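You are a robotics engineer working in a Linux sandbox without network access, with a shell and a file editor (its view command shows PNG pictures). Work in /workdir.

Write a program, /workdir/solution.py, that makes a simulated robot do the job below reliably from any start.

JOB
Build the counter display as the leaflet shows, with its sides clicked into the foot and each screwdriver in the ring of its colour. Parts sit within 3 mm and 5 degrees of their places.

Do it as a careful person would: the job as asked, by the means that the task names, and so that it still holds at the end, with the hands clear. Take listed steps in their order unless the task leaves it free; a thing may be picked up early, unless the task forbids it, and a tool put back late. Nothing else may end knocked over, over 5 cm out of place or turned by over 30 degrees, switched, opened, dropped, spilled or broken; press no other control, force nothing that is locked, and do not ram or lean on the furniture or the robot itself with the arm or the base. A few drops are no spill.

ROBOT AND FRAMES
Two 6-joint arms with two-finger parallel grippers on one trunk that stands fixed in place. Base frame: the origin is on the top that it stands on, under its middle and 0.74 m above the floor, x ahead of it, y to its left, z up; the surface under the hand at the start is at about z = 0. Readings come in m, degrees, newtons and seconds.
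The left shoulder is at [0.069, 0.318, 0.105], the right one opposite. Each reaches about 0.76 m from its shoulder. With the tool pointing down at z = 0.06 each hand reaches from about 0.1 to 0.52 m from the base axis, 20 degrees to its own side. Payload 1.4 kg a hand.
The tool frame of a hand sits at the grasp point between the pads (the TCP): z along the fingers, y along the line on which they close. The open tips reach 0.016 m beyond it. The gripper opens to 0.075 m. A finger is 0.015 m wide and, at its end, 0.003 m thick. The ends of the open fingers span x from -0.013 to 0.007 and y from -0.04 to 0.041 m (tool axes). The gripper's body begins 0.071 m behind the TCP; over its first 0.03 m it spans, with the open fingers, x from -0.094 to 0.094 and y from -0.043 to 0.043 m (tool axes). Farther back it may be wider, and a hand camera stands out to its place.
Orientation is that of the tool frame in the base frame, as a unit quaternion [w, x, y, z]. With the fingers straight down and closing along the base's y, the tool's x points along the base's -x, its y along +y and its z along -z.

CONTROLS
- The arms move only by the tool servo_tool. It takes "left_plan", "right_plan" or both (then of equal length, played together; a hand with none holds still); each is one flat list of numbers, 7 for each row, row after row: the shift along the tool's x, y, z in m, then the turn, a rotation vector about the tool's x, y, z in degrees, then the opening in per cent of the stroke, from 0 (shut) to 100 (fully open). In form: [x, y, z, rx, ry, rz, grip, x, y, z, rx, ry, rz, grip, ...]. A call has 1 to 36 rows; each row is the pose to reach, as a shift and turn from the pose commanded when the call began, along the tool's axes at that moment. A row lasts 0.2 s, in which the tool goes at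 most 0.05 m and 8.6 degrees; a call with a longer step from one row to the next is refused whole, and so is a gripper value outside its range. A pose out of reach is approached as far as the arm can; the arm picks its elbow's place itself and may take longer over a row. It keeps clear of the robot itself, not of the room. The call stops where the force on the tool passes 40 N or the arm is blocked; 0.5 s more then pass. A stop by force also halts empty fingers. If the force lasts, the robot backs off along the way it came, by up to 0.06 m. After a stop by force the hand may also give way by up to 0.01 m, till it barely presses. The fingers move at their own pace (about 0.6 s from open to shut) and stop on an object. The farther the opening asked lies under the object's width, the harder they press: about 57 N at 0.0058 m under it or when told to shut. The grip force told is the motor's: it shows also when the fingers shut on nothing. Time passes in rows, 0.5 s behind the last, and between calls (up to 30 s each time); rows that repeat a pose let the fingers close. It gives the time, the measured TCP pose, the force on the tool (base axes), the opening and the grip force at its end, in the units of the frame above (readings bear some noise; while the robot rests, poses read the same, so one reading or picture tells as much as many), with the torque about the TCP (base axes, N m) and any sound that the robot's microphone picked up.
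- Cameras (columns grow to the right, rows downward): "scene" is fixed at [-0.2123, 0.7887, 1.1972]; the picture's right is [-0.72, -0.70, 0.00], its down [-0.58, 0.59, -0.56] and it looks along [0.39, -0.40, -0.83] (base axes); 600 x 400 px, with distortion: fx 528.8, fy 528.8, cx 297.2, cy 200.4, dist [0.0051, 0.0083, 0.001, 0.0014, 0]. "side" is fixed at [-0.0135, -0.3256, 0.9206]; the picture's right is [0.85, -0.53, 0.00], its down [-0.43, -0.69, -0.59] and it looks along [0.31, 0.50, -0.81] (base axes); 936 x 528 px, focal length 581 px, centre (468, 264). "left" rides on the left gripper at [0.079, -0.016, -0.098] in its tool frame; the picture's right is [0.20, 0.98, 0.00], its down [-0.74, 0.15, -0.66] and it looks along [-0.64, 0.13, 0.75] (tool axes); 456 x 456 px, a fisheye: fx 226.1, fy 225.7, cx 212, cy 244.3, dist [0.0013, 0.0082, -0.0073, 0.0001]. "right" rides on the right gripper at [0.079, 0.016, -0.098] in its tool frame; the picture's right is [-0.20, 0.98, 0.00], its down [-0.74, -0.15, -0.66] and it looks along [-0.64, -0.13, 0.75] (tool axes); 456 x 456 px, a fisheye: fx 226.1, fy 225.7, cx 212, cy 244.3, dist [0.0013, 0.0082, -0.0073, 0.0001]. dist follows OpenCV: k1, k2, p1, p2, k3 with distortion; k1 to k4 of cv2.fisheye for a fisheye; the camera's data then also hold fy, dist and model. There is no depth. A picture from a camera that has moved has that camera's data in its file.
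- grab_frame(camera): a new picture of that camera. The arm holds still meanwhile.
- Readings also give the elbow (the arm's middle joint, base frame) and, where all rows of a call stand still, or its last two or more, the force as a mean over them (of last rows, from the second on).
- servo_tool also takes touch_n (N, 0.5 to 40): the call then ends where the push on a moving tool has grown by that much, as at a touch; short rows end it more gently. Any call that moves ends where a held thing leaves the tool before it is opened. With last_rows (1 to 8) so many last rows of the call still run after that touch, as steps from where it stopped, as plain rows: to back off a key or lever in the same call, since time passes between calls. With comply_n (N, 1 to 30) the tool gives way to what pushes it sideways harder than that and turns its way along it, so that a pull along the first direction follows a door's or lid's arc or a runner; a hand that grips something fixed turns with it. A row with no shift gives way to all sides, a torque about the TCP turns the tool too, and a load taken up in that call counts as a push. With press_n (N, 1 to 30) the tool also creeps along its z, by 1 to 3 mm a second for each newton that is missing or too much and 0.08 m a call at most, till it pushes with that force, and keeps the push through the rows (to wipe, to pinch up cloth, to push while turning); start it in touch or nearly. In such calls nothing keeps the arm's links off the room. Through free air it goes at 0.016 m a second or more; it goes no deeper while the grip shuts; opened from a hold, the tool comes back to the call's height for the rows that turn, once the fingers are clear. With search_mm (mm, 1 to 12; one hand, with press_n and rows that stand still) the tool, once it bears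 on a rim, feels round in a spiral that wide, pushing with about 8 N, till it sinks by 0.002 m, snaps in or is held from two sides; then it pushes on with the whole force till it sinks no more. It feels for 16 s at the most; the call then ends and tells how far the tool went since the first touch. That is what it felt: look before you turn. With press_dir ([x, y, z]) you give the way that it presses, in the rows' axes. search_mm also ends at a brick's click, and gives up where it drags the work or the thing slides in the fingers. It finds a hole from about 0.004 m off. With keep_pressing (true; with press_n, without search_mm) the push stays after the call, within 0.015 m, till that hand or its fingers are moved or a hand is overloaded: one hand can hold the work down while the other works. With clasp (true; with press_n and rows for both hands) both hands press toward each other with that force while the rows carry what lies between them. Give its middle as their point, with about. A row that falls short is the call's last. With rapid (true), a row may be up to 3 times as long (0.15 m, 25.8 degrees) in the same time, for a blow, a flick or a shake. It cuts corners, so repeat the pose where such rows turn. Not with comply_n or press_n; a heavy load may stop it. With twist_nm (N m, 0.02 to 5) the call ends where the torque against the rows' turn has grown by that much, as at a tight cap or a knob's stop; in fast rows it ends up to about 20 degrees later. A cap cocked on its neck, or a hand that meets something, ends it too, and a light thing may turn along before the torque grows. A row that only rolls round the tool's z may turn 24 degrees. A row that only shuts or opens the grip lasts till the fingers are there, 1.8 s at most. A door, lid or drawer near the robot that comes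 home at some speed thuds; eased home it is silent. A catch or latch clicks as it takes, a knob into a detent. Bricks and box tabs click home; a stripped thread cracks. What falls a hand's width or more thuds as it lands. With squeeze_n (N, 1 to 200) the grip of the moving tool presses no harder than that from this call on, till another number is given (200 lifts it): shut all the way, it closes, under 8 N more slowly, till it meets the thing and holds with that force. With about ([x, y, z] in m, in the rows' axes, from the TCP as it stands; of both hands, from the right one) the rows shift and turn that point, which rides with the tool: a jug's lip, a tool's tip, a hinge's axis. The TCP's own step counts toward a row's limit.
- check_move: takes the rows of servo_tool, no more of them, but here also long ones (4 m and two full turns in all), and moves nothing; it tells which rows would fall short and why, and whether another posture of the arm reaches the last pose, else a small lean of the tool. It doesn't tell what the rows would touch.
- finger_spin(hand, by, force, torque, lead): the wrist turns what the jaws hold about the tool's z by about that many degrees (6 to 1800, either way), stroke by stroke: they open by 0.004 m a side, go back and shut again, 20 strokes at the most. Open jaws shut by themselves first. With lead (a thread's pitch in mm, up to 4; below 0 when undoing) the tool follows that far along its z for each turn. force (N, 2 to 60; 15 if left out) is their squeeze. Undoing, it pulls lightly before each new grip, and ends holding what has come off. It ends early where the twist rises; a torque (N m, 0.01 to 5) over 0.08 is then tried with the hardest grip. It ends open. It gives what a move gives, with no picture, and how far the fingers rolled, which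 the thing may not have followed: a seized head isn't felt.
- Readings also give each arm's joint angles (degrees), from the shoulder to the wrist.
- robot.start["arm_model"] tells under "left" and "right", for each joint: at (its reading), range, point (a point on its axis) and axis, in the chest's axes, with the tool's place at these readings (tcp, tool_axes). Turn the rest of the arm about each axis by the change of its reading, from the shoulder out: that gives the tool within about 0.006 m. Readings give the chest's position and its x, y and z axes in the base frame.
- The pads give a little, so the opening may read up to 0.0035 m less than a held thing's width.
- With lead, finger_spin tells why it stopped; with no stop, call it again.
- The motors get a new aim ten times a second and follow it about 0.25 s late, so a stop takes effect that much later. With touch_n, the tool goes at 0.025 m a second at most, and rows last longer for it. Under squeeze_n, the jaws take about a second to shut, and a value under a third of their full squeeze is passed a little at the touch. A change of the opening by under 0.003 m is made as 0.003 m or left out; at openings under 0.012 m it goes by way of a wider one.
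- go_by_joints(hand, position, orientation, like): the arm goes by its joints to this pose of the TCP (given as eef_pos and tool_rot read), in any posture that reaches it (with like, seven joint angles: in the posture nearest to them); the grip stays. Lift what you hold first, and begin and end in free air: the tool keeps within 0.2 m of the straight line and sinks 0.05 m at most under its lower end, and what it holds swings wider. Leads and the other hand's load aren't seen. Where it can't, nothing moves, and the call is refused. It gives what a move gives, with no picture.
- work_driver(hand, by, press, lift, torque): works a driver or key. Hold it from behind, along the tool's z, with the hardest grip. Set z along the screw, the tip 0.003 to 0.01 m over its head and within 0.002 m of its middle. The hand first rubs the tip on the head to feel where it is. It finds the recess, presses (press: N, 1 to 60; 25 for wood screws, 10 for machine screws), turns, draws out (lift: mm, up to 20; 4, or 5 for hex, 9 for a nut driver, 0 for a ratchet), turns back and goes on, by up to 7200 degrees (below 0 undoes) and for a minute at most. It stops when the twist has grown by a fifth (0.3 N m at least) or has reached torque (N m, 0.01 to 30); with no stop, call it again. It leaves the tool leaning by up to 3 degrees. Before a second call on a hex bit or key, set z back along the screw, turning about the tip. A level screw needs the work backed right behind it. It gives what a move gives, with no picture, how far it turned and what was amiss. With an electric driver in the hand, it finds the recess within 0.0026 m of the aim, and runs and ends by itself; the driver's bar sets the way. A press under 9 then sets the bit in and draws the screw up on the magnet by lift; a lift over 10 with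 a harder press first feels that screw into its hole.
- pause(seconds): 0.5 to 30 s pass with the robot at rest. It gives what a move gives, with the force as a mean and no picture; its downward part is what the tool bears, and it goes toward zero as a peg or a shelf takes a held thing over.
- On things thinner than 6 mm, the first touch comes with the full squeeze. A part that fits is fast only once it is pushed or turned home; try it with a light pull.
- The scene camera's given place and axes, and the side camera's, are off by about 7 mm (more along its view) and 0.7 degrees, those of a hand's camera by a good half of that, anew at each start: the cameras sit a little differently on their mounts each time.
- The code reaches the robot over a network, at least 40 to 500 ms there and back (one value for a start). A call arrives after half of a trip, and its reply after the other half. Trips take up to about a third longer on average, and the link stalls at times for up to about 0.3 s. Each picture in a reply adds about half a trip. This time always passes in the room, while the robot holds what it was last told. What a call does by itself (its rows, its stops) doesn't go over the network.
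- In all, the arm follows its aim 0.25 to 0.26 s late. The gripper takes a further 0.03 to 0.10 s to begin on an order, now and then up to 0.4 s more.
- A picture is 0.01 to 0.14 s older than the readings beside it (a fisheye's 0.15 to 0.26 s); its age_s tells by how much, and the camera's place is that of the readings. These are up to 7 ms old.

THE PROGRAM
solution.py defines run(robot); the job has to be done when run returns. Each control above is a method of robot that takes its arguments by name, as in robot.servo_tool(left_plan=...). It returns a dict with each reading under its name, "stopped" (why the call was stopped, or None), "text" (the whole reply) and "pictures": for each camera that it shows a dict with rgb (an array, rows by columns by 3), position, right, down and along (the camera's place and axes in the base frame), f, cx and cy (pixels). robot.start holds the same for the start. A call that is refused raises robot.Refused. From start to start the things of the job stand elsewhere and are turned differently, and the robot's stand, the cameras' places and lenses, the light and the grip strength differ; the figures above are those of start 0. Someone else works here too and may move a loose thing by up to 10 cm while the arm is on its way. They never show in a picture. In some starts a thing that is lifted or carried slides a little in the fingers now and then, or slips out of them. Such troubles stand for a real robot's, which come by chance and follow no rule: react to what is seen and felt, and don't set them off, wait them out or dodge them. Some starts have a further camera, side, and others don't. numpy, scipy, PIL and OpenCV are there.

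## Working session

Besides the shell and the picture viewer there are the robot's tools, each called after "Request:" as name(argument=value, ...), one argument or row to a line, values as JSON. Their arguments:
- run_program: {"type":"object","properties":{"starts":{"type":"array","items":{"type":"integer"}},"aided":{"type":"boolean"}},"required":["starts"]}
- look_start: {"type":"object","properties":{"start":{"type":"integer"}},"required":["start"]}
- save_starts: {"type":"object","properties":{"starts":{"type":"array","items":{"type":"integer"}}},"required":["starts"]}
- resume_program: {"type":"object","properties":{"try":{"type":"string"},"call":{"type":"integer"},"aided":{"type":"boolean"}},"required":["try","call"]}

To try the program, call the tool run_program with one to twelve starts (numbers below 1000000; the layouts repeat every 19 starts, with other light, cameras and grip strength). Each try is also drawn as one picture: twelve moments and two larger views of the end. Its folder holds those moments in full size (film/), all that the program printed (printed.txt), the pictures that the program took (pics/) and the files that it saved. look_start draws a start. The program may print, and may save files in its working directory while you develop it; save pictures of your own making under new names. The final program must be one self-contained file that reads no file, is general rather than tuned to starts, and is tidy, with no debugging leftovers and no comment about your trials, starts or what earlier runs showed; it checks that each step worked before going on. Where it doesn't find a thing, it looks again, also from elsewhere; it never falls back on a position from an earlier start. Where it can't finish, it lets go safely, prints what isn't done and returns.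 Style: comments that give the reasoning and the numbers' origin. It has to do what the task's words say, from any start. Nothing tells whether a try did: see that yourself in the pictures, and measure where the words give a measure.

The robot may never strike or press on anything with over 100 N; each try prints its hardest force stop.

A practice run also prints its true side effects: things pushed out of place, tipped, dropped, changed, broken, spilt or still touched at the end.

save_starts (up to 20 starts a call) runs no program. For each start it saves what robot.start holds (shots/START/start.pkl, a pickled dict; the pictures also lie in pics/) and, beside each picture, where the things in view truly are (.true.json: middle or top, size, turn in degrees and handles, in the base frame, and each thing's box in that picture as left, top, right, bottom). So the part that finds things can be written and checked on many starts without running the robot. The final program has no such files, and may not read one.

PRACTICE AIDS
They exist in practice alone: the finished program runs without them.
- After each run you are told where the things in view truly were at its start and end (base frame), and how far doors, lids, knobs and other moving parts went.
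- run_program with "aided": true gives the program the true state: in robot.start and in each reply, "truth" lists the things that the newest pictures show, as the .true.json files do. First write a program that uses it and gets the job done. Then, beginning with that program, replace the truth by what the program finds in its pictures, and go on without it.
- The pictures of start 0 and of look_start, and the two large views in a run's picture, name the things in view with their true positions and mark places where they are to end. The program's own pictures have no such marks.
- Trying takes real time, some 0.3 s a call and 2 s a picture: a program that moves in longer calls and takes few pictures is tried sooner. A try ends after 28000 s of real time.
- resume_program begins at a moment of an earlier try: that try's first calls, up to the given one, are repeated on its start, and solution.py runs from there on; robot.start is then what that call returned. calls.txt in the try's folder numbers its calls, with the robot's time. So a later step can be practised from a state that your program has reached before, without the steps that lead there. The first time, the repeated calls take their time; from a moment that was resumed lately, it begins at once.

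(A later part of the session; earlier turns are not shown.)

View /workdir/runs/020_start1/film.png

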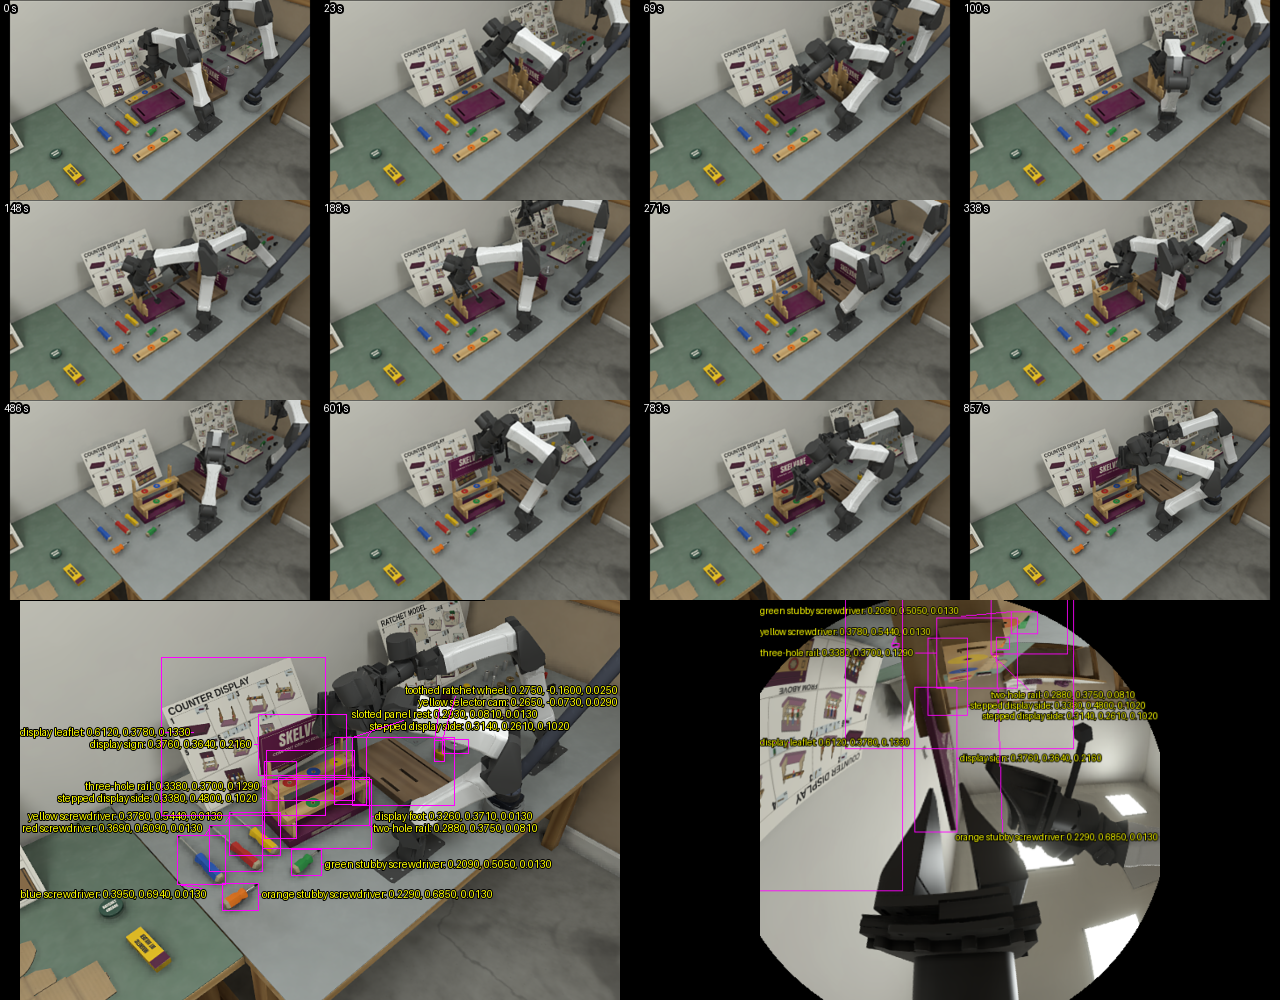

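```bash
cd /workdir; sed -n 243,254p runs/020_start1/log.txt | cut -c1-260; sed -n 357,364p runs/020_start1/log.txt | cut -c1-260; cat dev/tl.py; python3 dev/tl.py 020_start1 0.7 2 97 98 99 101
```

```text
  look 97 right c278 t631 [-0.  -0.  -0.1  0.  -0.   0. ] leaflet:0.33/36 sign:0.53/48 first:0.91/24 second:0.90/72 three:0.74/90
  look 98 left c279 t631 [ 0.1  0.1  0.   0.   0.  -0. ] foot:0.05/10 leaflet:0.19/42 rest:0.96/25 sign:0.90/156 first:0.95/75 second:0.91/72 three:0.95/299 two:0.82/92 yellow:0.84/8 blue:0.91/14 red:0.93/19
     in hand w 0.0045 [ 0.4 -0.4  1.9  0.5  0.4 -0.2]
     seen [ 0.2 -1.1  6.   0.7 -1.1  5.4] rot [-0.2  0.1 -0.1]
     bear () [ 0.7 -0.5 18.1  0.8 -0.5 18.6] rot [ 0.1 -0.1 -0. ] F [-0.9  0.3 -2.6]
     bear () [ 1.  -0.3  4.3  0.9 -0.3  4.9] rot [ 0.2 -0.   0. ] F [ 1.6  3.6 -0.1]
  look 99 left c286 t643 [-0.  -0.1  0.3 -0.   0.   0. ] foot:0.00/10 leaflet:0.20/43 rest:0.97/25 sign:0.76/184 first:0.96/73 second:0.92/70 three:0.94/299 two:0.81/92 yellow:0.88/8 blue:0.86/14 red:0.95/19
  look 100 right c287 t643 [ 0.8 -0.4  1.  -0.1  0.1  0.1] leaflet:0.39/34 yellow:0.27/7 sign:0.68/61 first:0.77/17 second:0.86/78 three:0.77/90 two:0.80/24
     refit sign 0.8
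  look 101 right c287 t643 [ 0.  0.  0. -0. -0. -0.] leaflet:0.36/34 yellow:0.40/7 sign:0.79/62 first:0.77/17 second:0.86/78 three:0.77/90 two:0.80/24
     confirm [-0.7 -8.   0.9 10.  -8.2 -0.1] rot [-0.3 -0.3 -2.8]
Trying again, as the sign sits 10.0 mm off its place.
     bear () [ 0.4 -1.3 14.4  1.3 -1.3 14. ] rot [-0.1  0.  -0.2] F [ 0.2 -1.2 -2.3]
     bear () [-0.5 -0.6  1.5  0.  -0.6  1.5] rot [-0.   0.1 -0.1] F [2.  2.7 0.1]
  look 145 left c419 t856 [-0.1  0.   0.2  0.   0.   0. ] leaflet:0.75/7 sign:0.99/152 first:0.90/65 second:0.86/64 three:0.89/278
  look 146 right c420 t856 [-0.2  0.6  0.5  0.1  0.2  0.2] leaflet:0.33/35 sign:0.64/61 first:0.88/19 second:0.89/83 three:0.82/78 two:0.70/25
     refit sign 0.73
  look 147 right c420 t856 [ 0.   0.1  0.   0.  -0.  -0. ] leaflet:0.33/35 sign:0.68/60 first:0.91/19 second:0.89/83 three:0.82/79 two:0.70/25
     confirm [-0.4 -1.7  0.2  6.5 -1.8 -1.6] rot [-0.5 -0.3 -1.8]
Stopped, as the sign sits 6.5 mm off its place.
import sys,cv2,numpy as np,glob
d=sorted(glob.glob('/workdir/runs/'+sys.argv[1]+'*'),key=len)[0];sc=float(sys.argv[2]);cols=int(sys.argv[3]);ims=[]
for k in sys.argv[4:]:
    im=cv2.imread(f'{d}/look{int(k):03d}.jpg')
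    if im.shape[0]==im.shape[1]: im=im[::-1,::-1]
    im=cv2.resize(im,None,fx=sc,fy=sc,interpolation=cv2.INTER_AREA if sc<1 else cv2.INTER_CUBIC);cv2.putText(im,k,(5,25),0,.8,(255,255,255),2);ims.append(im)
h=max(i.shape[0] for i in ims);w=max(i.shape[1] for i in ims)
o=[np.pad(i,((0,h-i.shape[0]),(0,w-i.shape[1]),(0,0))) for i in ims]
while len(o)%cols:o.append(o[0]*0)
cv2.imwrite('/workdir/v/a.png',np.vstack([np.hstack(o[i:i+cols]) for i in range(0,len(o),cols)]))
```

View /workdir/v/a.png

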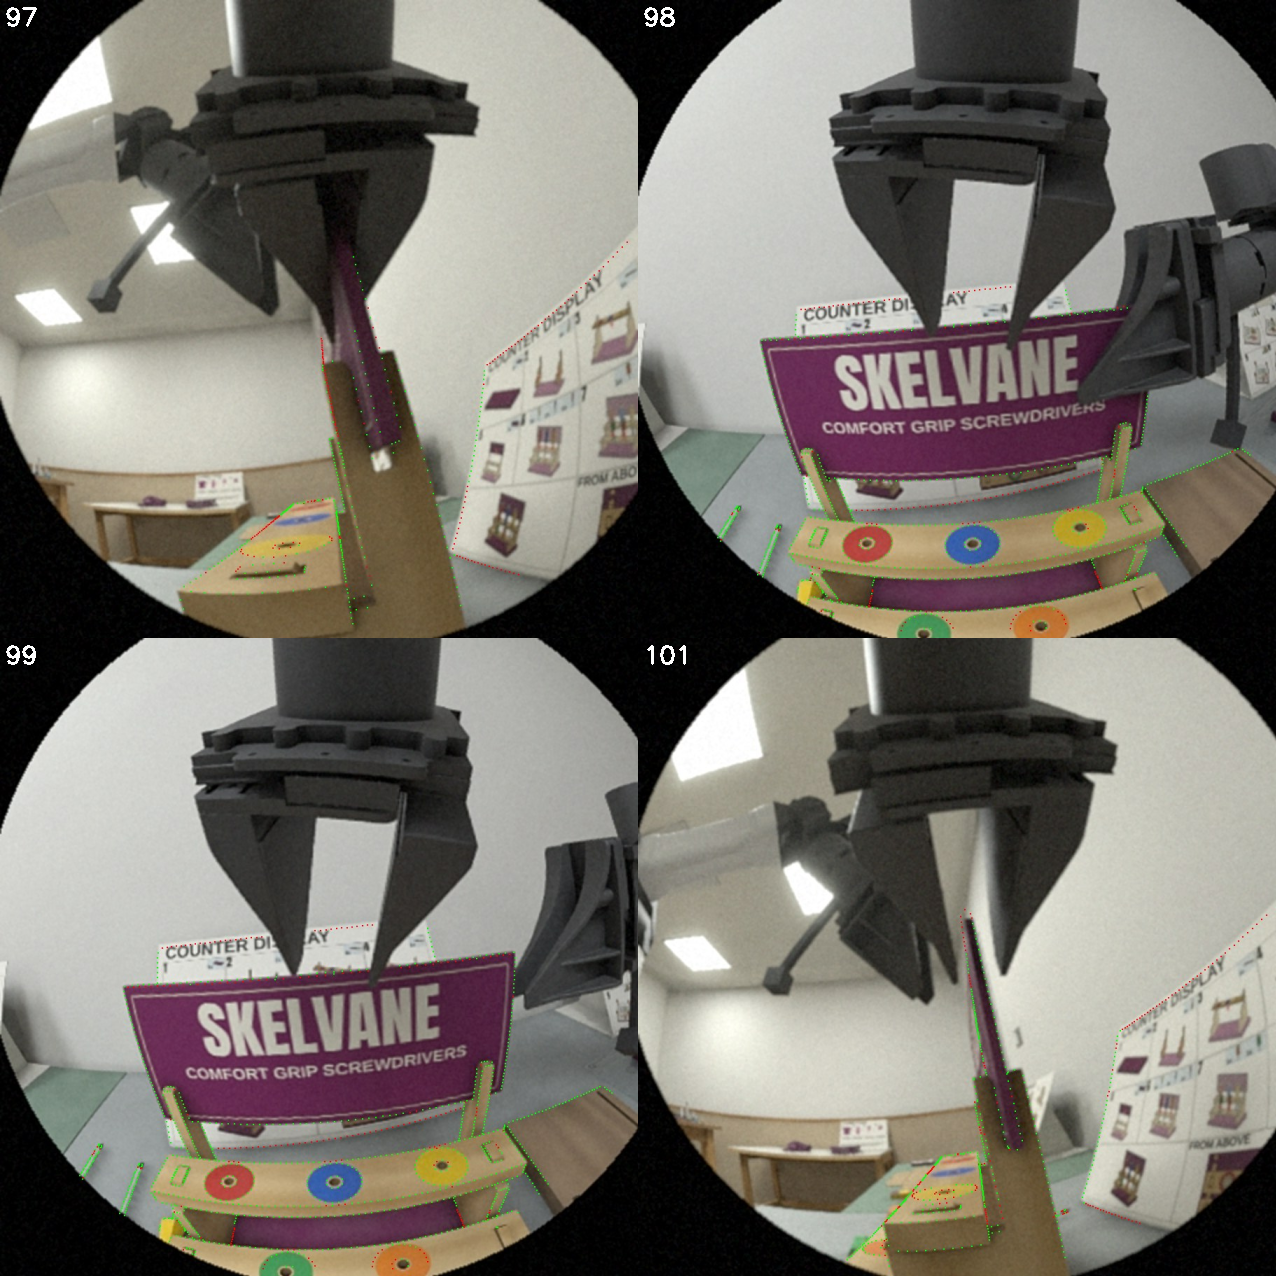

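```bash
cd /workdir; grep -v "^  look\|bear\|     in hand\|checkpoint" runs/020_start0/log.txt | cut -c1-130 | sed -n '34,260p'
```

```text
     seen [-0.1  1.1 13. ] rot [ 0.5 -0.1  0. ]
   call 61 None snap F [0.7, -0.8, 16.0] w 0.0083
     confirm [0.4 0.8 0.2] rot [ 0.2 -0.1  0.3]
 DONE first side [0.4 0.8 0.2] rot [ 0.2 -0.1  0.3]
INSTALL second side t 155.2 call 66
 PICK second side right at [ 3.  0. 88.] z [ 0.5   0.   -0.87] x [-0.87  0.   -0.5 ]
   clamp w 0.0083 [ 0.2  0.  -0.7  0.   0.1  0. ]
     seen [-1.1 -1.  42.4] rot [-0.2  0.  -0.2]
     seen [-0.3  0.2 24.7] rot [-0.1  0.2  0.2]
     seen [-0.1 -1.7 14.6] rot [-0.4  0.1  0.2]
   call 98 None snap F [1.2, 1.3, 15.3] w 0.0083
     confirm [ 0.7 -1.   0.7] rot [-0.3 -0.3 -0.4]
 DONE second side [ 0.7 -1.   0.7] rot [-0.3 -0.3 -0.4]
INSTALL three-hole rail t 231.8 call 103
 PICK three-hole rail left at [ 0. 15. 20.] z [ 0.   -0.34 -0.94] x [-0.    0.94 -0.34]
   clamp w 0.0394 [-0.1  0.  -0.8 -0.  -0.   0. ]
     seen [-3.3 -1.1 35.8 -3.6 -1.1 36.1] rot [ 0.1 -0.2  0.1]
     seen [ 1.9  2.9 20.9  0.7  2.9 21.2] rot [ 0.1 -0.3  0.3]
     seen [ 0.   0.4 11.2 -0.   0.4 10.9] rot [-0.1  0.1  0. ]
     confirm [-0.5  0.7  1.3  0.2  0.7  1. ] rot [-0.1 -0.1 -0.2]
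 DONE three-hole rail [-0.5  0.7  1.3  0.2  0.7  1. ] rot [-0.1 -0.1 -0.2]
INSTALL two-hole rail t 300.6 call 141
 PICK two-hole rail left at [ 0. 60. 23.] z [-0.   -0.09 -1.  ] x [-0.   -1.    0.09]
   clamp w 0.0392 [ 0.4  0.  -0.9 -0.   0.   0. ]
     seen [-2.8  3.6 31.9 -2.5  3.4 40.1] rot [ 2.1 -7.2 -0.2]
     seen [ 2.3  0.6 20.2  0.5  0.6 21.1] rot [ 0.3 -6.8  0.5]
     seen [ 0.1  0.9 14.6  0.5  0.9 12.8] rot [-0.5 -7.3 -0.1]
     seen [ 1.1  0.2 20.8  1.3  0.2 19.4] rot [-0.4 -7.  -0. ]
     seen [ 0.6  0.6 14.1  0.6  0.6 14. ] rot [-0. -7. -0.]
     seen [ 1.6  0.3 20.9  1.3  0.3 20.7] rot [-0.  -6.8  0.1]
     seen [ 1.2 -1.7 21.   0.6 -1.7 21.4] rot [ 0.1 -6.7  0.1]
     seen [-1.1 -0.3 20.6  0.4 -0.3 21.4] rot [ 0.2 -7.1 -0.4]
     seen [ 0.8  1.5 13.8  0.5  1.5 13.1] rot [-0.2 -7.1  0.1]
     seen [ 1.  -0.7 22.3  0.5 -0.7 21.1] rot [-0.3 -6.9  0.2]
     seen [-0.5 -1.3 20.   0.6 -1.3 20.9] rot [ 0.2 -6.9 -0.3]
     seen [ 0.8  1.1 13.9  0.4  1.1 14.1] rot [ 0.1 -6.7  0.1]
     seen [ 1.9 -1.  20.7  0.6 -1.  19.6] rot [-0.3 -6.8  0.4]
     seen [ 0.  -1.8 20.8  1.5 -1.8 21.7] rot [ 0.2 -7.  -0.4]
     seen [-0.1  0.6 14.8  0.6  0.6 13.7] rot [-0.3 -7.1 -0.2]
     seen [-1.2  1.2 20.8 -0.3  1.2 19.9] rot [-0.2 -6.6 -0.2]
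     seen [-0.1  1.5 14.9 -0.   1.5 12.4] rot [-0.6 -7.   0. ]
     seen [ 1.  -1.2 23.6 -0.  -1.2 20.7] rot [-0.7 -6.9  0.3]
     seen [-1.5 -1.5 20.3 -0.3 -1.5 20.5] rot [ 0.  -7.2 -0.3]
     seen [ 0.   0.5 14.9 -0.1  0.5 14.1] rot [-0.2 -7.   0. ]
     seen [-0.6 -0.7 21.  -1.5 -0.7 20. ] rot [-0.3 -6.6  0.2]
     seen [ 1.3  1.7 19.9  1.9  1.7 21.3] rot [ 0.4 -7.2 -0.2]
     seen [-0.6  1.3 14.9  0.   1.3 13.1] rot [-0.5 -6.8 -0.1]
Trying again, as the two-hole rail does not go in.
INSTALL two-hole rail t 520.6 call 274
 LAY two-hole rail [0.44 0.18 0.  ]
 PICK two-hole rail left at [ 0. 15. 23.] z [ 0.   -0.09 -1.  ] x [-0.    1.   -0.09]
   clamp w 0.0392 [-0.5  0.   0.3 -0.  -0.1  0. ]
     seen [-0.9  1.8 37.3 -1.6  1.8 39.1] rot [ 0.5 -7.   0.1]
     seen [-0.2  0.8 21.  -0.7  0.8 21.9] rot [ 0.2 -7.3  0.1]
     seen [ 0.7  0.5  8.8  0.   0.5 12.5] rot [ 1.  -7.   0.1]
     confirm [ 0.1  0.7  0.9  0.4  0.7 -0.1] rot [-0.3 -0.2 -0.1]
 DONE two-hole rail [ 0.1  0.7  0.9  0.4  0.7 -0.1] rot [-0.3 -0.2 -0.1]
INSTALL sign t 625.8 call 319
 PICK sign right at [ 0. 50. 98.] z [ 0.   -0.87 -0.5 ] x [-0.    0.5  -0.87]
   clamp w 0.0043 [0.2 0.  0.  0.  0.3 0. ]
     seen [ 3.9 -7.6 57.5 -1.1 -7.4 67.2] rot [ 2.5  1.5 -1.3]
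     seen [-4.5  1.9 39.7 -3.3  1.9 39.9] rot [ 0.  -0.3  0.3]
     seen [ 1.7  0.4 24.4  0.9  0.4 25.9] rot [ 0.4 -0.3 -0.2]
     seen [2.3 0.2 4.3 0.8 0.2 4.9] rot [ 0.1  0.2 -0.4]
     confirm [ 2.7  0.3 -0.3  0.2  0.3 -0.2] rot [ 0.  -0.1 -0.7]
Trying again, as the sign sits 2.7 mm off its place.
INSTALL sign t 708.6 call 364
 PICK sign right at [ 0. 30. 98.] z [ 0.   -0.94 -0.34] x [-0.    0.34 -0.94]
   clamp w 0.0043 [-0.7 -0.  -0.7 -0.   0.1 -0. ]
     seen [-1.4 -2.3 50.9 -1.6 -2.2 55.5] rot [ 1.2  0.  -0.1]
     seen [-5.1  2.1 38.6 -3.4  2.1 38.2] rot [-0.1 -0.3  0.4]
     seen [ 1.5  0.9 22.1  0.5  0.9 23.9] rot [ 0.5 -0.5 -0.3]
     seen [1.3 0.3 4.7 1.4 0.3 5. ] rot [0.1 0.3 0. ]
     confirm [ 2.9  0.6 -1.1  0.   0.6 -0.3] rot [ 0.2 -0.  -0.7]
Trying again, as the sign sits 2.9 mm off its place.
INSTALL sign t 787.3 call 410
 PICK sign right at [ 0. 30. 98.] z [ 0.   -0.94 -0.34] x [-0.    0.34 -0.94]
   clamp w 0.0043 [-2.6 -0.  -1.6 -0.  -0.3 -0. ]
     seen [ 1.5  0.4 50.5  0.4  0.4 51. ] rot [ 0.1  0.  -0.3]
     seen [-2.9  1.1 39.6 -2.2  1.1 39.9] rot [ 0.1 -0.2  0.2]
     seen [-2.6  1.  39.7 -1.7  1.  39.7] rot [ 0.  -0.2  0.3]
     seen [ 1.5  1.9 28.7  0.8  1.9 28.5] rot [-0.   0.  -0.2]
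     seen [ 1.7 -0.   3.3  1.2 -0.   4.1] rot [ 0.2  0.4 -0.1]
     confirm [ 2.1 -0.4 -0.1 -0.3 -0.4 -0.2] rot [-0.  -0.1 -0.6]
 DONE sign [ 2.1 -0.4 -0.1 -0.3 -0.4 -0.2] rot [-0.  -0.1 -0.6]
INSTALL yellow driver t 870.0 call 462
 PICK yellow driver left at [ 7.  0. 58.] z [-0.94  0.   -0.34] x [-0.34  0.    0.94]
   clamp w 0.0278 [ 0.1  0.  -0.9  0.  -0.   0. ]
 LAY yellow driver [0.39 0.12 0.01]
 PICK yellow driver left at [ 7.  0. 58.] z [-0.94  0.   -0.34] x [ 0.34 -0.   -0.94]
   clamp w 0.028 [0.1 0.  0.4 0.  0.1 0. ]
     refit yellow driver 0.8
     seen [ -4.    7.1 122. ] rot [0.8 0.5 3.6]
     refit yellow driver 0.74
     seen [  1.6   0.5 102.2] rot [0.2 0.  1.7]
     refit yellow driver 0.76
     seen [-1.5 -0.4 94.6] rot [0.7 0.3 2.3]
     refit yellow driver 0.64
     refit yellow driver 0.74
     confirm [ 0.4  0.6 -1. ] rot [-1.3 -0.1 -1.2]
 DONE yellow driver [ 0.4  0.6 -1. ] rot [-1.3 -0.1 -1.2]
INSTALL blue driver t 1017.2 call 530
 PICK blue driver left at [ 7.  0. 58.] z [-0.94  0.   -0.34] x [-0.34  0.    0.94]
     found blue 1.72 [462. 496.  13.]
   clamp w 0.0278 [ 0.2  0.  -0.7  0.   0.1  0. ]
 LAY blue driver [0.43 0.12 0.01]
 PICK blue driver left at [ 7.  0. 58.] z [-0.94  0.   -0.34] x [ 0.34 -0.   -0.94]
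   clamp w 0.028 [-0.2  0.   0.1  0.   0.   0. ]
     seen [ -7.    3.5 120.5] rot [-0.6 -0.4 -0.3]
     seen [ -0.1  -0.4 104.5] rot [ 0.3  0.1 -0.5]
     seen [-0.1  0.6 92.9] rot [ 0.3 -0.3 -0.2]
     confirm [ 1.9 -0.6 -1.8] rot [-0.1  0.5 -1.6]
 DONE blue driver [ 1.9 -0.6 -1.8] rot [-0.1  0.5 -1.6]
INSTALL red driver t 1154.5 call 587
 PICK red driver left at [ 7.  0. 58.] z [-0.94  0.   -0.34] x [-0.34  0.    0.94]
     found red 1.74 [363. 430.  13.]
   clamp w 0.0278 [-0.1  0.  -0.4  0.   0.3  0. ]
 LAY red driver [0.42 0.17 0.01]
     found red 1.67 [424. 177.  12.]
 PICK red driver left at [ 7.  0. 58.] z [-0.89  0.   -0.45] x [ 0.45 -0.   -0.89]
   clamp w 0.028 [ 0.5 -0.  -0.7  0.   0.1 -0. ]
     seen [ -6.2   1.1 121.5] rot [ 0.3 -0.7 -0.6]
     seen [ -3.2  -0.9 101.3] rot [-0.  -0.9 -0.2]
     seen [ 1.   0.7 92.3] rot [0.  0.2 0.3]
     confirm [ 1.8  1.  -2. ] rot [0.1 0.3 0.2]
 DONE red driver [ 1.8  1.  -2. ] rot [0.1 0.3 0.2]
INSTALL orange driver t 1296.7 call 648
 PICK orange driver left at [ 7.  0. 34.] z [-0.94  0.   -0.34] x [ 0.34 -0.   -0.94]
     found orange 1.64 [151. 445.  13.]
     found orange 1.39 [151. 446.  13.]
   clamp w 0.0278 [-0.   0.  -0.4  0.  -0.3 -0. ]
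     seen [-4.8 -0.8 58.6] rot [ 0.2 -1.9 -0.2]
     refit orange driver 0.68
     seen [-1.7  0.1 42.9] rot [ 2.1 -0.7  2.1]
     refit orange driver 0.83
     seen [-0.3  1.8 33.4] rot [-0.7 -0.3  2.2]
     refit orange driver 0.7
     refit orange driver 0.87
     confirm [-3.  -0.7 -0.7] rot [ 0.  -2.6  1.9]
 DONE orange driver [-3.  -0.7 -0.7] rot [ 0.  -2.6  1.9]
INSTALL green driver t 1399.0 call 689
 PICK green driver left at [ 7.  0. 34.] z [-0.84  0.   -0.54] x [ 0.54 -0.   -0.84]
   clamp w 0.0275 [-0.4  0.  -1.1  0.  -0.1 -0. ]
     refit green driver 0.69
     seen [ 0.5  1.1 63.1] rot [0.1 2.  0.5]
     refit green driver 0.48
     seen [ 1.4 -0.2 42.9] rot [ 0.  -0.   0.3]
     refit green driver 0.49
     seen [-1.3  1.5 33.1] rot [ 0.  -1.4  0.1]
     refit green driver 0.57
     refit green driver 0.2
     confirm [-0.3  1.8 -0.8] rot [ 0.1 -2.   0.2]
 DONE green driver [-0.3  1.8 -0.8] rot [ 0.1 -2.   0.2]
```

```bash
cd /workdir; grep -n "two_above" runs/020_start0/log.txt; awk '/checkpoint two_above/{c++} c==1' runs/020_start0/log.txt | grep -v "in hand" | cut -c1-200 | head -50
```

```text
145:checkpoint two_above call 161 time 365.9
280:checkpoint two_above call 303 time 608.7
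checkpoint two_above call 161 time 365.9
  look 54 left c162 t366 [ 0.9 -0.1  2.3 -0.4  0.1  0.2] leaflet:1.00/10 first:0.93/95 three:0.99/174 two:0.82/176 yellow:0.78/33 blue:0.57/33 red:0.91/14 orange:0.77/12
  look 55 right c163 t366 [ 0.4 -0.1 -0.2  0.2  0.1 -0.1] foot:0.79/152 rest:0.98/30 leaflet:0.96/41 first:0.90/92 second:0.90/155 three:0.75/110 two:0.90/205 orange:0.83/7
     seen [-2.8  3.6 31.9 -2.5  3.4 40.1] rot [ 2.1 -7.2 -0.2]
  look 56 left c165 t369 [ 0.1 -0.2  0.4 -0.   0.  -0. ] leaflet:1.00/8 first:0.95/75 three:0.99/153 two:0.82/175 yellow:0.87/35 blue:0.46/28 red:0.90/14 orange:0.96/8
  look 57 right c166 t369 [ 0.2  0.2  0.3  0.1 -0.  -0. ] foot:0.73/139 rest:0.98/30 leaflet:0.90/47 first:0.86/73 second:0.93/144 three:0.81/106 two:0.86/205 blue:0.80/15 orange:0.83/7
     seen [ 2.3  0.6 20.2  0.5  0.6 21.1] rot [ 0.3 -6.8  0.5]
     bear () [-0.   0.9 13.3 -0.4  0.9 13. ] rot [-0.1 -7.4  0.1] F [-0.1  1.2  4.1]
  look 58 left c169 t375 [-0.1  0.5  0.2  0.   0.  -0.1] blue:0.38/27 leaflet:1.00/8 first:0.95/63 three:1.00/148 two:0.82/175 yellow:0.76/33 red:0.84/12
  look 59 right c170 t375 [ 0.   0.   0.1  0.   0.  -0. ] foot:0.73/136 rest:0.95/30 leaflet:0.93/47 first:0.82/68 second:0.93/142 three:0.83/105 two:0.88/207 yellow:0.60/11 blue:0.92/16 red:0.96/7 or
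     seen [ 0.1  0.9 14.6  0.5  0.9 12.8] rot [-0.5 -7.3 -0.1]
     bear () [ 0.  -0.9 19.3 -0.3 -0.9 18.5] rot [-0.2 -7.1  0.1] F [-0.6  0.7 -2. ]
  look 60 left c174 t381 [-0.1 -0.2  0.5  0.  -0.  -0. ] blue:0.44/28 leaflet:1.00/9 first:0.89/72 three:0.99/152 two:0.83/175 yellow:0.83/34 red:0.96/14 orange:1.00/7
  look 61 right c175 t381 [ 0.1  0.1 -0.   0.  -0.  -0. ] foot:0.75/139 rest:0.97/31 leaflet:0.90/47 first:0.83/72 second:0.92/144 three:0.80/105 two:0.87/205 blue:0.91/15 orange:0.85/7
     seen [ 1.1  0.2 20.8  1.3  0.2 19.4] rot [-0.4 -7.  -0. ]
     bear () [-0.1  0.6 13.8  0.   0.6 14. ] rot [ 0.1 -7.  -0. ] F [1.9 0.8 3.6]
  look 62 left c178 t387 [-0.2  0.2  0.   0.   0.1 -0.1] blue:0.44/28 leaflet:1.00/7 first:0.94/63 three:0.99/147 two:0.82/175 yellow:0.86/33 red:0.79/14 orange:1.00/6
  look 63 right c179 t387 [0.1 0.  0.  0.  0.  0. ] foot:0.77/136 rest:0.99/31 leaflet:0.92/47 first:0.83/69 second:0.93/141 three:0.80/105 two:0.86/207 yellow:0.52/11 blue:0.94/16 red:0.81/7 orange:0
     seen [ 0.6  0.6 14.1  0.6  0.6 14. ] rot [-0. -7. -0.]
     bear () [ 1.1  0.4 20.6  0.6  0.4 20.7] rot [ 0.1 -7.2  0.1] F [-1.3 -0.3 -2.6]
  look 64 left c182 t392 [ 0.  -0.1  0.3 -0.  -0.  -0. ] leaflet:1.00/9 first:0.92/74 three:0.99/152 two:0.82/175 yellow:0.78/35 blue:0.49/28 red:0.87/14 orange:1.00/8
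  look 65 right c183 t392 [ 0.1  0.   0.   0.  -0.  -0. ] foot:0.76/139 rest:0.98/31 leaflet:0.88/47 first:0.83/73 second:0.93/144 three:0.82/105 two:0.88/205 blue:0.82/15 orange:0.83/7
     seen [ 1.6  0.3 20.9  1.3  0.3 20.7] rot [-0.  -6.8  0.1]
     bear () [ 0.4 -1.  16.9 -0.2 -1.  16.5] rot [-0.1 -7.1  0.2] F [0.1 0.3 6.1]
     bear () [ 0.9 -1.1 21.2  0.1 -1.1 21. ] rot [-0.  -7.   0.2] F [-0.9  0.1 -2.5]
  look 66 left c188 t400 [-0.1 -0.3  0.3 -0.   0.   0. ] leaflet:1.00/9 first:0.92/72 three:0.98/154 two:0.82/176 yellow:0.88/35 blue:0.49/29 red:0.88/15 orange:0.95/8
  look 67 right c189 t400 [ 0.   0.1  0.1  0.  -0.  -0. ] foot:0.72/139 rest:0.97/31 leaflet:0.88/47 first:0.84/70 second:0.92/143 three:0.79/105 two:0.85/207 blue:0.79/14 orange:0.87/7
     seen [ 1.2 -1.7 21.   0.6 -1.7 21.4] rot [ 0.1 -6.7  0.1]
     bear () [-0.9 -1.5 16.4 -0.5 -1.5 16.1] rot [-0.1 -7.2 -0.1] F [-0.1 -0.3  5.8]
     bear () [-1.1 -1.8 21.5 -0.5 -1.8 21.1] rot [-0.1 -6.9 -0.2] F [-1.1 -0.4 -2. ]
  look 68 left c194 t409 [ 0.5 -0.2 -0.1  0.  -0.1  0.1] leaflet:0.90/9 first:0.92/76 three:0.99/153 two:0.81/177 yellow:0.74/33 blue:0.46/28 red:0.86/14 orange:1.00/8
  look 69 right c195 t409 [-0.   0.1  0.   0.   0.   0. ] foot:0.72/140 rest:0.95/31 leaflet:0.89/47 first:0.84/73 second:0.93/141 three:0.80/105 two:0.85/207 blue:0.84/15 orange:0.85/7
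     seen [-1.1 -0.3 20.6  0.4 -0.3 21.4] rot [ 0.2 -7.1 -0.4]
     bear () [ 0.1  1.4 13.7 -0.   1.4 13. ] rot [-0.2 -7.2  0. ] F [0.3 0.2 3.4]
  look 70 left c198 t414 [-0.1  0.   0.4  0.   0.  -0. ] blue:0.39/27 leaflet:1.00/7 first:0.94/63 three:1.00/150 two:0.82/177 yellow:0.83/33 red:0.77/12
  look 71 right c199 t414 [-0.  -0.1 -0.1 -0.  -0.   0. ] foot:0.73/137 rest:0.98/31 leaflet:0.90/47 first:0.88/69 second:0.92/141 three:0.81/104 two:0.87/207 yellow:0.57/11 blue:0.81/16 red:0.82/7 or
     seen [ 0.8  1.5 13.8  0.5  1.5 13.1] rot [-0.2 -7.1  0.1]
     bear () [ 0.4  1.8 20.6  0.1  1.8 20.5] rot [-0.  -7.1  0.1] F [-1.3 -0.6 -1.7]
  look 72 left c202 t420 [-0.2 -0.1  0.5 -0.   0.  -0.1] foot:0.00/6 leaflet:1.00/9 first:0.86/76 three:0.98/153 two:0.82/177 yellow:0.86/34 blue:0.60/28 red:0.87/14 orange:1.00/7
  look 73 right c203 t420 [ 0.1  0.  -0.   0.   0.  -0. ] foot:0.73/140 rest:0.97/31 leaflet:0.87/48 first:0.82/74 second:0.92/141 three:0.79/105 two:0.84/206 blue:0.80/14 orange:0.83/7
     seen [ 1.  -0.7 22.3  0.5 -0.7 21.1] rot [-0.3 -6.9  0.2]
     bear () [-0.1 -1.8 16.9 -1.1 -1.8 15.8] rot [-0.3 -7.2  0.3] F [-0.8 -0.3  5.7]
     bear () [ 0.4 -1.9 20.4  0.4 -1.9 20.3] rot [-0.  -7.1  0. ] F [-0.6  0.9 -2.8]
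  look 74 left c208 t429 [ 0.2 -0.4 -0.2  0.  -0.   0.2] foot:0.00/8 leaflet:0.94/9 first:0.93/71 three:0.99/153 two:0.81/177 yellow:0.80/34 blue:0.54/28 red:0.88/15 orange:1.00/7
  look 75 right c209 t429 [ 0.1  0.3 -0.   0.  -0.   0. ] foot:0.72/141 rest:0.99/31 leaflet:0.87/48 first:0.85/72 second:0.92/141 three:0.80/105 two:0.86/208 blue:0.81/15 orange:0.87/7
     seen [-0.5 -1.3 20.   0.6 -1.3 20.9] rot [ 0.2 -6.9 -0.3]
     bear () [ 0.2  0.7 13.9  0.2  0.7 14. ] rot [ 0.  -6.9 -0. ] F [ 0.2 -0.9  2.3]
  look 76 left c212 t435 [-0.   0.5  0.5 -0.  -0.  -0.1] leaflet:1.00/7 first:0.94/63 three:1.00/150 two:0.81/177 yellow:0.82/33 blue:0.57/27 red:0.74/13
  look 77 right c213 t435 [-0. -0.  0. -0. -0.  0.] foot:0.78/139 rest:0.98/30 leaflet:0.89/48 first:0.92/69 second:0.92/141 three:0.81/104 two:0.87/207 yellow:0.59/11 blue:0.84/16 red:0.70/7 orange:0
     seen [ 0.8  1.1 13.9  0.4  1.1 14.1] rot [ 0.1 -6.7  0.1]
```

```bash
cd /workdir; grep -n -B9 "DONE sign" runs/020_start0/log.txt | cut -c1-230; echo; grep -v "^  look\|bear\|     in hand\|checkpoint" runs/020_start9/log.txt | cut -c1-130 | sed -n '/INSTALL first/,$p' | grep -v refit;  grep -n -B9 "DONE sign" runs/020_start9/log.txt | cut -c1-230
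```

```text
392-  look 154 right c454 t860 [-0.   0.3 -0.   0.1  0.  -0.1] yellow:0.25/7 leaflet:0.68/7 sign:0.81/86 first:0.81/59 three:0.98/108 two:0.84/34
393-  look 155 left c455 t860 [-0.1  0.1 -0.2  0.  -0.   0. ] foot:1.00/11 leaflet:1.00/6 sign:0.98/131 first:0.90/81 second:0.79/62 three:0.92/283 blue:0.82/38 red:0.79/12
394-     in hand w 0.0043 [-1.3 -0.6 -1.7  0.6 -0.1 -0.2]
395-     seen [ 1.7 -0.   3.3  1.2 -0.   4.1] rot [ 0.2  0.4 -0.1]
396-     bear () [ 2.1 -1.2 21.7  1.8 -1.2 20.9] rot [-0.2  0.7 -0.1] F [-1.4 -2.3 -3. ]
397-     bear () [ 2.7 -1.5  2.4  2.1 -1.5  3.3] rot [ 0.2  0.2 -0.1] F [ 0.9  1.5 -0.7]
398-  look 156 left c461 t870 [-0.  -0.2 -0.2  0.   0.  -0. ] foot:1.00/11 sign:0.99/146 first:0.91/80 second:0.80/60 three:0.92/283 blue:0.78/37 red:0.76/12
399-  look 157 right c462 t870 [ 0.  -0.1  0.3 -0.1  0.1 -0.1] leaflet:0.89/22 sign:0.75/63 first:0.73/35 second:0.87/23 three:0.93/93 two:0.97/38 yellow:0.69/33 blue:0.94/45 red:0.84/25
400-     confirm [ 2.1 -0.4 -0.1 -0.3 -0.4 -0.2] rot [-0.  -0.1 -0.6]
401: DONE sign [ 2.1 -0.4 -0.1 -0.3 -0.4 -0.2] rot [-0.  -0.1 -0.6]

INSTALL first side t 95.7 call 32
 PICK first side right at [ 3.  0. 88.] z [ 0.5   0.   -0.87] x [-0.87  0.   -0.5 ]
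   clamp w 0.0083 [ 1.1  0.  -0.1  0.   0.1  0. ]
     seen [ 2.  -1.3 41.4] rot [-0.3 -0.  -0.1]
     seen [ 0.2  0.4 22.4] rot [-0.2 -0.   0.3]
     seen [-0.2  0.6 16.4] rot [-0.1 -0.1  0.2]
     seen [ 0.2  1.5 24.5] rot [ 0.3 -0.3  0.2]
     seen [-0.1 -1.4 26.2] rot [ 0.  -0.1 -0.1]
     seen [ 1.2 -0.7 23.1] rot [ 0.3 -0.1 -0.3]
     seen [ 1.7 -0.1 25. ] rot [-0.2  0.  -0.3]
     seen [-0.3  0.4 14. ] rot [-0.1 -0.2  0.3]
   call 99 None snap F [-0.7, 0.1, 13.7] w 0.0083
     confirm [0.3 0.  0.6] rot [-0.3 -0.5 -0.1]
 DONE first side [0.3 0.  0.6] rot [-0.3 -0.5 -0.1]
INSTALL second side t 224.1 call 104
 PICK second side right at [ 3.  0. 88.] z [ 0.5   0.   -0.87] x [-0.87  0.   -0.5 ]
   clamp w 0.0083 [0.4 0.  0.2 0.  0.2 0. ]
     seen [-2.3 -0.2 38.7] rot [-0.4  0.7 -0.2]
     seen [ 1.3  0.5 24.5] rot [-0.2  0.3 -0. ]
     seen [ 0.2 -0.6 16.9] rot [-0.1 -0.2  0.3]
     seen [ 1.2 -0.1 24.9] rot [ 0.3 -0.3  0.1]
     seen [-0.2 -0.3 12.9] rot [-0.1 -0.  -0. ]
   call 152 None snap F [0.2, 0.7, 16.7] w 0.0083
     confirm [-0.  -0.7  0.7] rot [-0.3 -0.3 -0.1]
 DONE second side [-0.  -0.7  0.7] rot [-0.3 -0.3 -0.1]
INSTALL three-hole rail t 332.9 call 157
 PICK three-hole rail left at [ 0. 15. 20.] z [ 0.   -0.5  -0.87] x [-0.    0.87 -0.5 ]
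   clamp w 0.0393 [ 0.2  0.  -0.4 -0.   0.2 -0. ]
     seen [-1.3  0.9 40.8 -1.   0.9 38.8] rot [-0.5 -1.  -0.1]
     seen [-1.3  1.7 18.2 -1.6  1.7 19.5] rot [0.3 0.6 0.1]
     seen [-0.8  0.9 12.3 -0.2  0.9 10.4] rot [-0.5 -0.1 -0.2]
     confirm [-0.5  1.   1.6 -0.2  1.   1.1] rot [-0.1  0.1 -0.1]
 DONE three-hole rail [-0.5  1.   1.6 -0.2  1.   1.1] rot [-0.1  0.1 -0.1]
INSTALL two-hole rail t 403.4 call 193
 PICK two-hole rail right at [  0. -60.  23.] z [ 0.    0.09 -1.  ] x [-0.   -1.   -0.09]
   clamp w 0.0393 [ 0.6  0.  -0.7  0.  -0.1  0. ]
     seen [ 0.3  2.1 36.3  2.2  2.  35.1] rot [-0.3 -6.  -0.5]
     seen [-1.4  0.3 21.9 -0.   0.3 21.7] rot [-0.1 -6.4 -0.4]
     seen [-0.6  0.3 11.7 -0.8  0.3 12.6] rot [ 0.2 -7.5  0. ]
     confirm [-0.2 -0.2  0.5  0.8 -0.2 -0.7] rot [-0.3  0.1 -0.2]
 DONE two-hole rail [-0.2 -0.2  0.5  0.8 -0.2 -0.7] rot [-0.3  0.1 -0.2]
INSTALL sign t 474.5 call 226
 PICK sign right at [ 0. 30. 98.] z [ 0.   -0.64 -0.77] x [-0.    0.77 -0.64]
   clamp w 0.0043 [-0.5  0.  -0.9  0.  -0.3 -0. ]
 MEET [ 13. -17. 103.  19. -40. -82.] at [  0. -50.  98.] z [ 0.    0.87 -0.5 ] x [-0.   -0.5  -0.87]
   clamp w 0.0043 [ 0.3  0.   0.1 -0.   0.1 -0. ]
     seen [ 0.1  8.3 49.8  0.8  8.7 36.3] rot [-3.5 -0.8  0.2]
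     seen [-1.1  1.7 36.7 -0.5  1.7 36.5] rot [-0.1 -0.4  0.2]
     seen [-0.4  1.4 29.8  0.4  1.4 30.1] rot [ 0.1 -0.2  0.2]
     seen [0.3 3.7 4.1 0.4 3.7 2.9] rot [-0.3 -0.2  0. ]
     seen [0.3 3.4 2.8 0.5 3.4 2.3] rot [-0.1 -0.1  0.1]
     seen [0.5 3.4 2.9 0.6 3.4 2.4] rot [-0.1 -0.   0. ]
     seen [0.5 3.4 4.  0.5 3.4 3.7] rot [-0.1  0.1  0. ]
     confirm [-0.5  1.7 -0.2  0.2  1.7  0.1] rot [ 0.1 -0.   0.2]
 DONE sign [-0.5  1.7 -0.2  0.2  1.7  0.1] rot [ 0.1 -0.   0.2]
INSTALL yellow driver t 624.4 call 297
 PICK yellow driver right at [ 7.  0. 58.] z [-0.89  0.   -0.45] x [-0.45  0.    0.89]
   clamp w 0.0279 [-0.7  0.  -1.5  0.  -0.2  0. ]
     seen [ -0.5  -2.3 115.7] rot [ 0.5 -0.4 -0.9]
     seen [ -2.    2.5 103.1] rot [-0.5 -0.6 -0.5]
     seen [-0.7 -0.5 92.8] rot [-0.2  0.   0.3]
     confirm [-0.6 -0.9 -2.3] rot [-0.3 -0.3  2.6]
 DONE yellow driver [-0.6 -0.9 -2.3] rot [-0.3 -0.3  2.6]
INSTALL blue driver t 727.1 call 340
 PICK blue driver left at [ 7.  0. 58.] z [-0.94  0.   -0.34] x [-0.34  0.    0.94]
     found blue 1.73 [380. 291.  13.]
     found blue 1.71 [379. 291.  13.]
   clamp w 0.0279 [-0.1  0.  -0.7  0.   0.   0. ]
 LAY blue driver [0.42 0.02 0.01]
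     found blue 1.55 [418.  16.  13.]
 PICK blue driver left at [ 7.  0. 58.] z [-0.94  0.   -0.34] x [ 0.34 -0.   -0.94]
   clamp w 0.0279 [-0.6  0.  -0.1  0.  -0.2 -0. ]
     seen [ -4.3   4.2 115.7] rot [ 0.5 -0.5 -1.3]
     seen [  0.6   2.9 103.9] rot [-0.2 -0.2 -0.7]
     seen [ 0.4  0.5 91.1] rot [-0.4  0.1 -1.4]
     confirm [-0.7  0.2 -3.3] rot [  1.3  -0.2 -17.7]
 DONE blue driver [-0.7  0.2 -3.3] rot [  1.3  -0.2 -17.7]
INSTALL red driver t 882.5 call 405
 PICK red driver left at [ 7.  0. 58.] z [-0.94  0.   -0.34] x [-0.34  0.    0.94]
     found red 1.71 [385. 215.  13.]
     found red 1.68 [385. 215.  13.]
   clamp w 0.0279 [-0.3  0.  -0.6  0.   0.2  0. ]
 LAY red driver [0.44 0.2  0.01]
     found red 1.63 [442. 202.  13.]
 PICK red driver left at [ 7.  0. 58.] z [-0.94  0.   -0.34] x [ 0.34 -0.   -0.94]
   clamp w 0.0281 [ 0.6  0.  -0.3  0.   0.1  0. ]
     seen [ -2.7   7.7 114.3] rot [-0.9 -1.2  1.7]
     seen [ -2.9  -0.8 103. ] rot [ 0.3 -0.2  0.7]
     seen [-0.1  1.3 91.2] rot [-0.   0.  -0.2]
     confirm [-1.8 -1.4 -2.9] rot [ 1.1  0.5 -3.3]
 DONE red driver [-1.8 -1.4 -2.9] rot [ 1.1  0.5 -3.3]
INSTALL orange driver t 1021.4 call 466
 PICK orange driver right at [ 7.  0. 34.] z [-0.84  0.    0.54] x [-0.54 -0.   -0.84]
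   clamp w 0.0274 [ 1.   0.  -0.2  0.  -0.   0. ]
 LAY orange driver [ 0.16 -0.17  0.01]
 PICK orange driver right at [ 7.  0. 34.] z [-0.94  0.   -0.34] x [ 0.34 -0.   -0.94]
     found orange 1.56 [ 160. -165.   13.]
     found orange 1.47 [ 160. -165.   13.]
   clamp w 0.0277 [-0.4  0.  -1.   0.  -0.  -0. ]
     seen [-1.1 -0.7 60.3] rot [ 0.8  0.3 -0. ]
     seen [ 1.2 -0.4 45.5] rot [-0.1  0.3 -0.2]
     seen [ 1.9  2.5 38.7] rot [-0.8  0.4  0.4]
     seen [-0.1  0.2 45.5] rot [-0.   0.1  0.3]
     seen [ 0.1  2.2 38.3] rot [-0.5  0.2  0. ]
     seen [-1.3  1.6 46.4] rot [-0.8 -0.  -0.6]
     seen [ 0.1 -0.8 36.6] rot [ 0.8  0.6 -0.3]
     confirm [-1.6 -1.1 -0.2] rot [-0.1 -1.  -0.2]
 DONE orange driver [-1.6 -1.1 -0.2] rot [-0.1 -1.  -0.2]
INSTALL green driver t 1189.1 call 544
 PICK green driver left at [ 7.  0. 34.] z [-0.89  0.   -0.45] x [ 0.45 -0.   -0.89]
   clamp w 0.0276 [ 0.5  0.  -1.   0.  -0.1 -0. ]
     seen [ 2.8  2.  60.6] rot [-0.5  1.3  0. ]
     seen [-0.1 -0.9 45.3] rot [-0.5  0.7 -0.1]
     seen [-0.4  3.2 42.8] rot [-1.3 -1.   0. ]
     seen [ 1.  -0.8 44.3] rot [-0.1  0.6 -1.5]
     seen [ 0.8 -0.7 42.7] rot [1.  0.5 0.8]
     seen [ 1.9  1.2 34. ] rot [ 0.  -0.1 -0.4]
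     confirm [0.3 1.8 0. ] rot [-0.4 -0.5 -1.3]
 DONE green driver [0.3 1.8 0. ] rot [-0.4 -0.5 -1.3]
245-  look 97 left c290 t614 [ 0.2  0.1 -0.1 -0.   0.1 -0. ] leaflet:0.31/29 rest:0.92/26 sign:0.89/101 first:1.00/20 second:0.87/53 three:0.97/140 two:0.68/51
246-  look 98 right c291 t614 [-0.1  0.1 -0.1  0.  -0.  -0. ] leaflet:0.18/7 sign:0.98/145 first:0.87/68 second:0.82/56 three:0.87/192 blue:0.55/7
247-     in hand w 0.0043 [ 0.   0.7 -0.5 -0.4  0.2  0.2]
248-     seen [0.5 3.4 4.  0.5 3.4 3.7] rot [-0.1  0.1  0. ]
249-     bear () [ 0.1  0.4 17.3  0.1  0.4 18.6] rot [0.3 0.4 0. ] F [-2.1  0.9  1. ]
250-     bear () [ 0.2 -0.   1.9  0.4 -0.   1.5] rot [-0.1  0.1  0.1] F [ 2.3 -0.4  0.7]
251-  look 99 left c296 t624 [ 0.5 -0.9  1.3 -0.  -0.1 -0.3] rest:0.81/28 leaflet:0.46/40 sign:0.86/70 first:0.98/44 second:0.85/33 three:0.96/133 two:0.82/56
252-  look 100 right c297 t624 [-0.1  0.1 -0.2  0.  -0.   0. ] leaflet:0.27/6 sign:0.99/157 first:0.85/66 second:0.80/55 three:0.85/192 blue:0.80/7
253-     confirm [-0.5  1.7 -0.2  0.2  1.7  0.1] rot [ 0.1 -0.   0.2]
254: DONE sign [-0.5  1.7 -0.2  0.2  1.7  0.1] rot [ 0.1 -0.   0.2]
```

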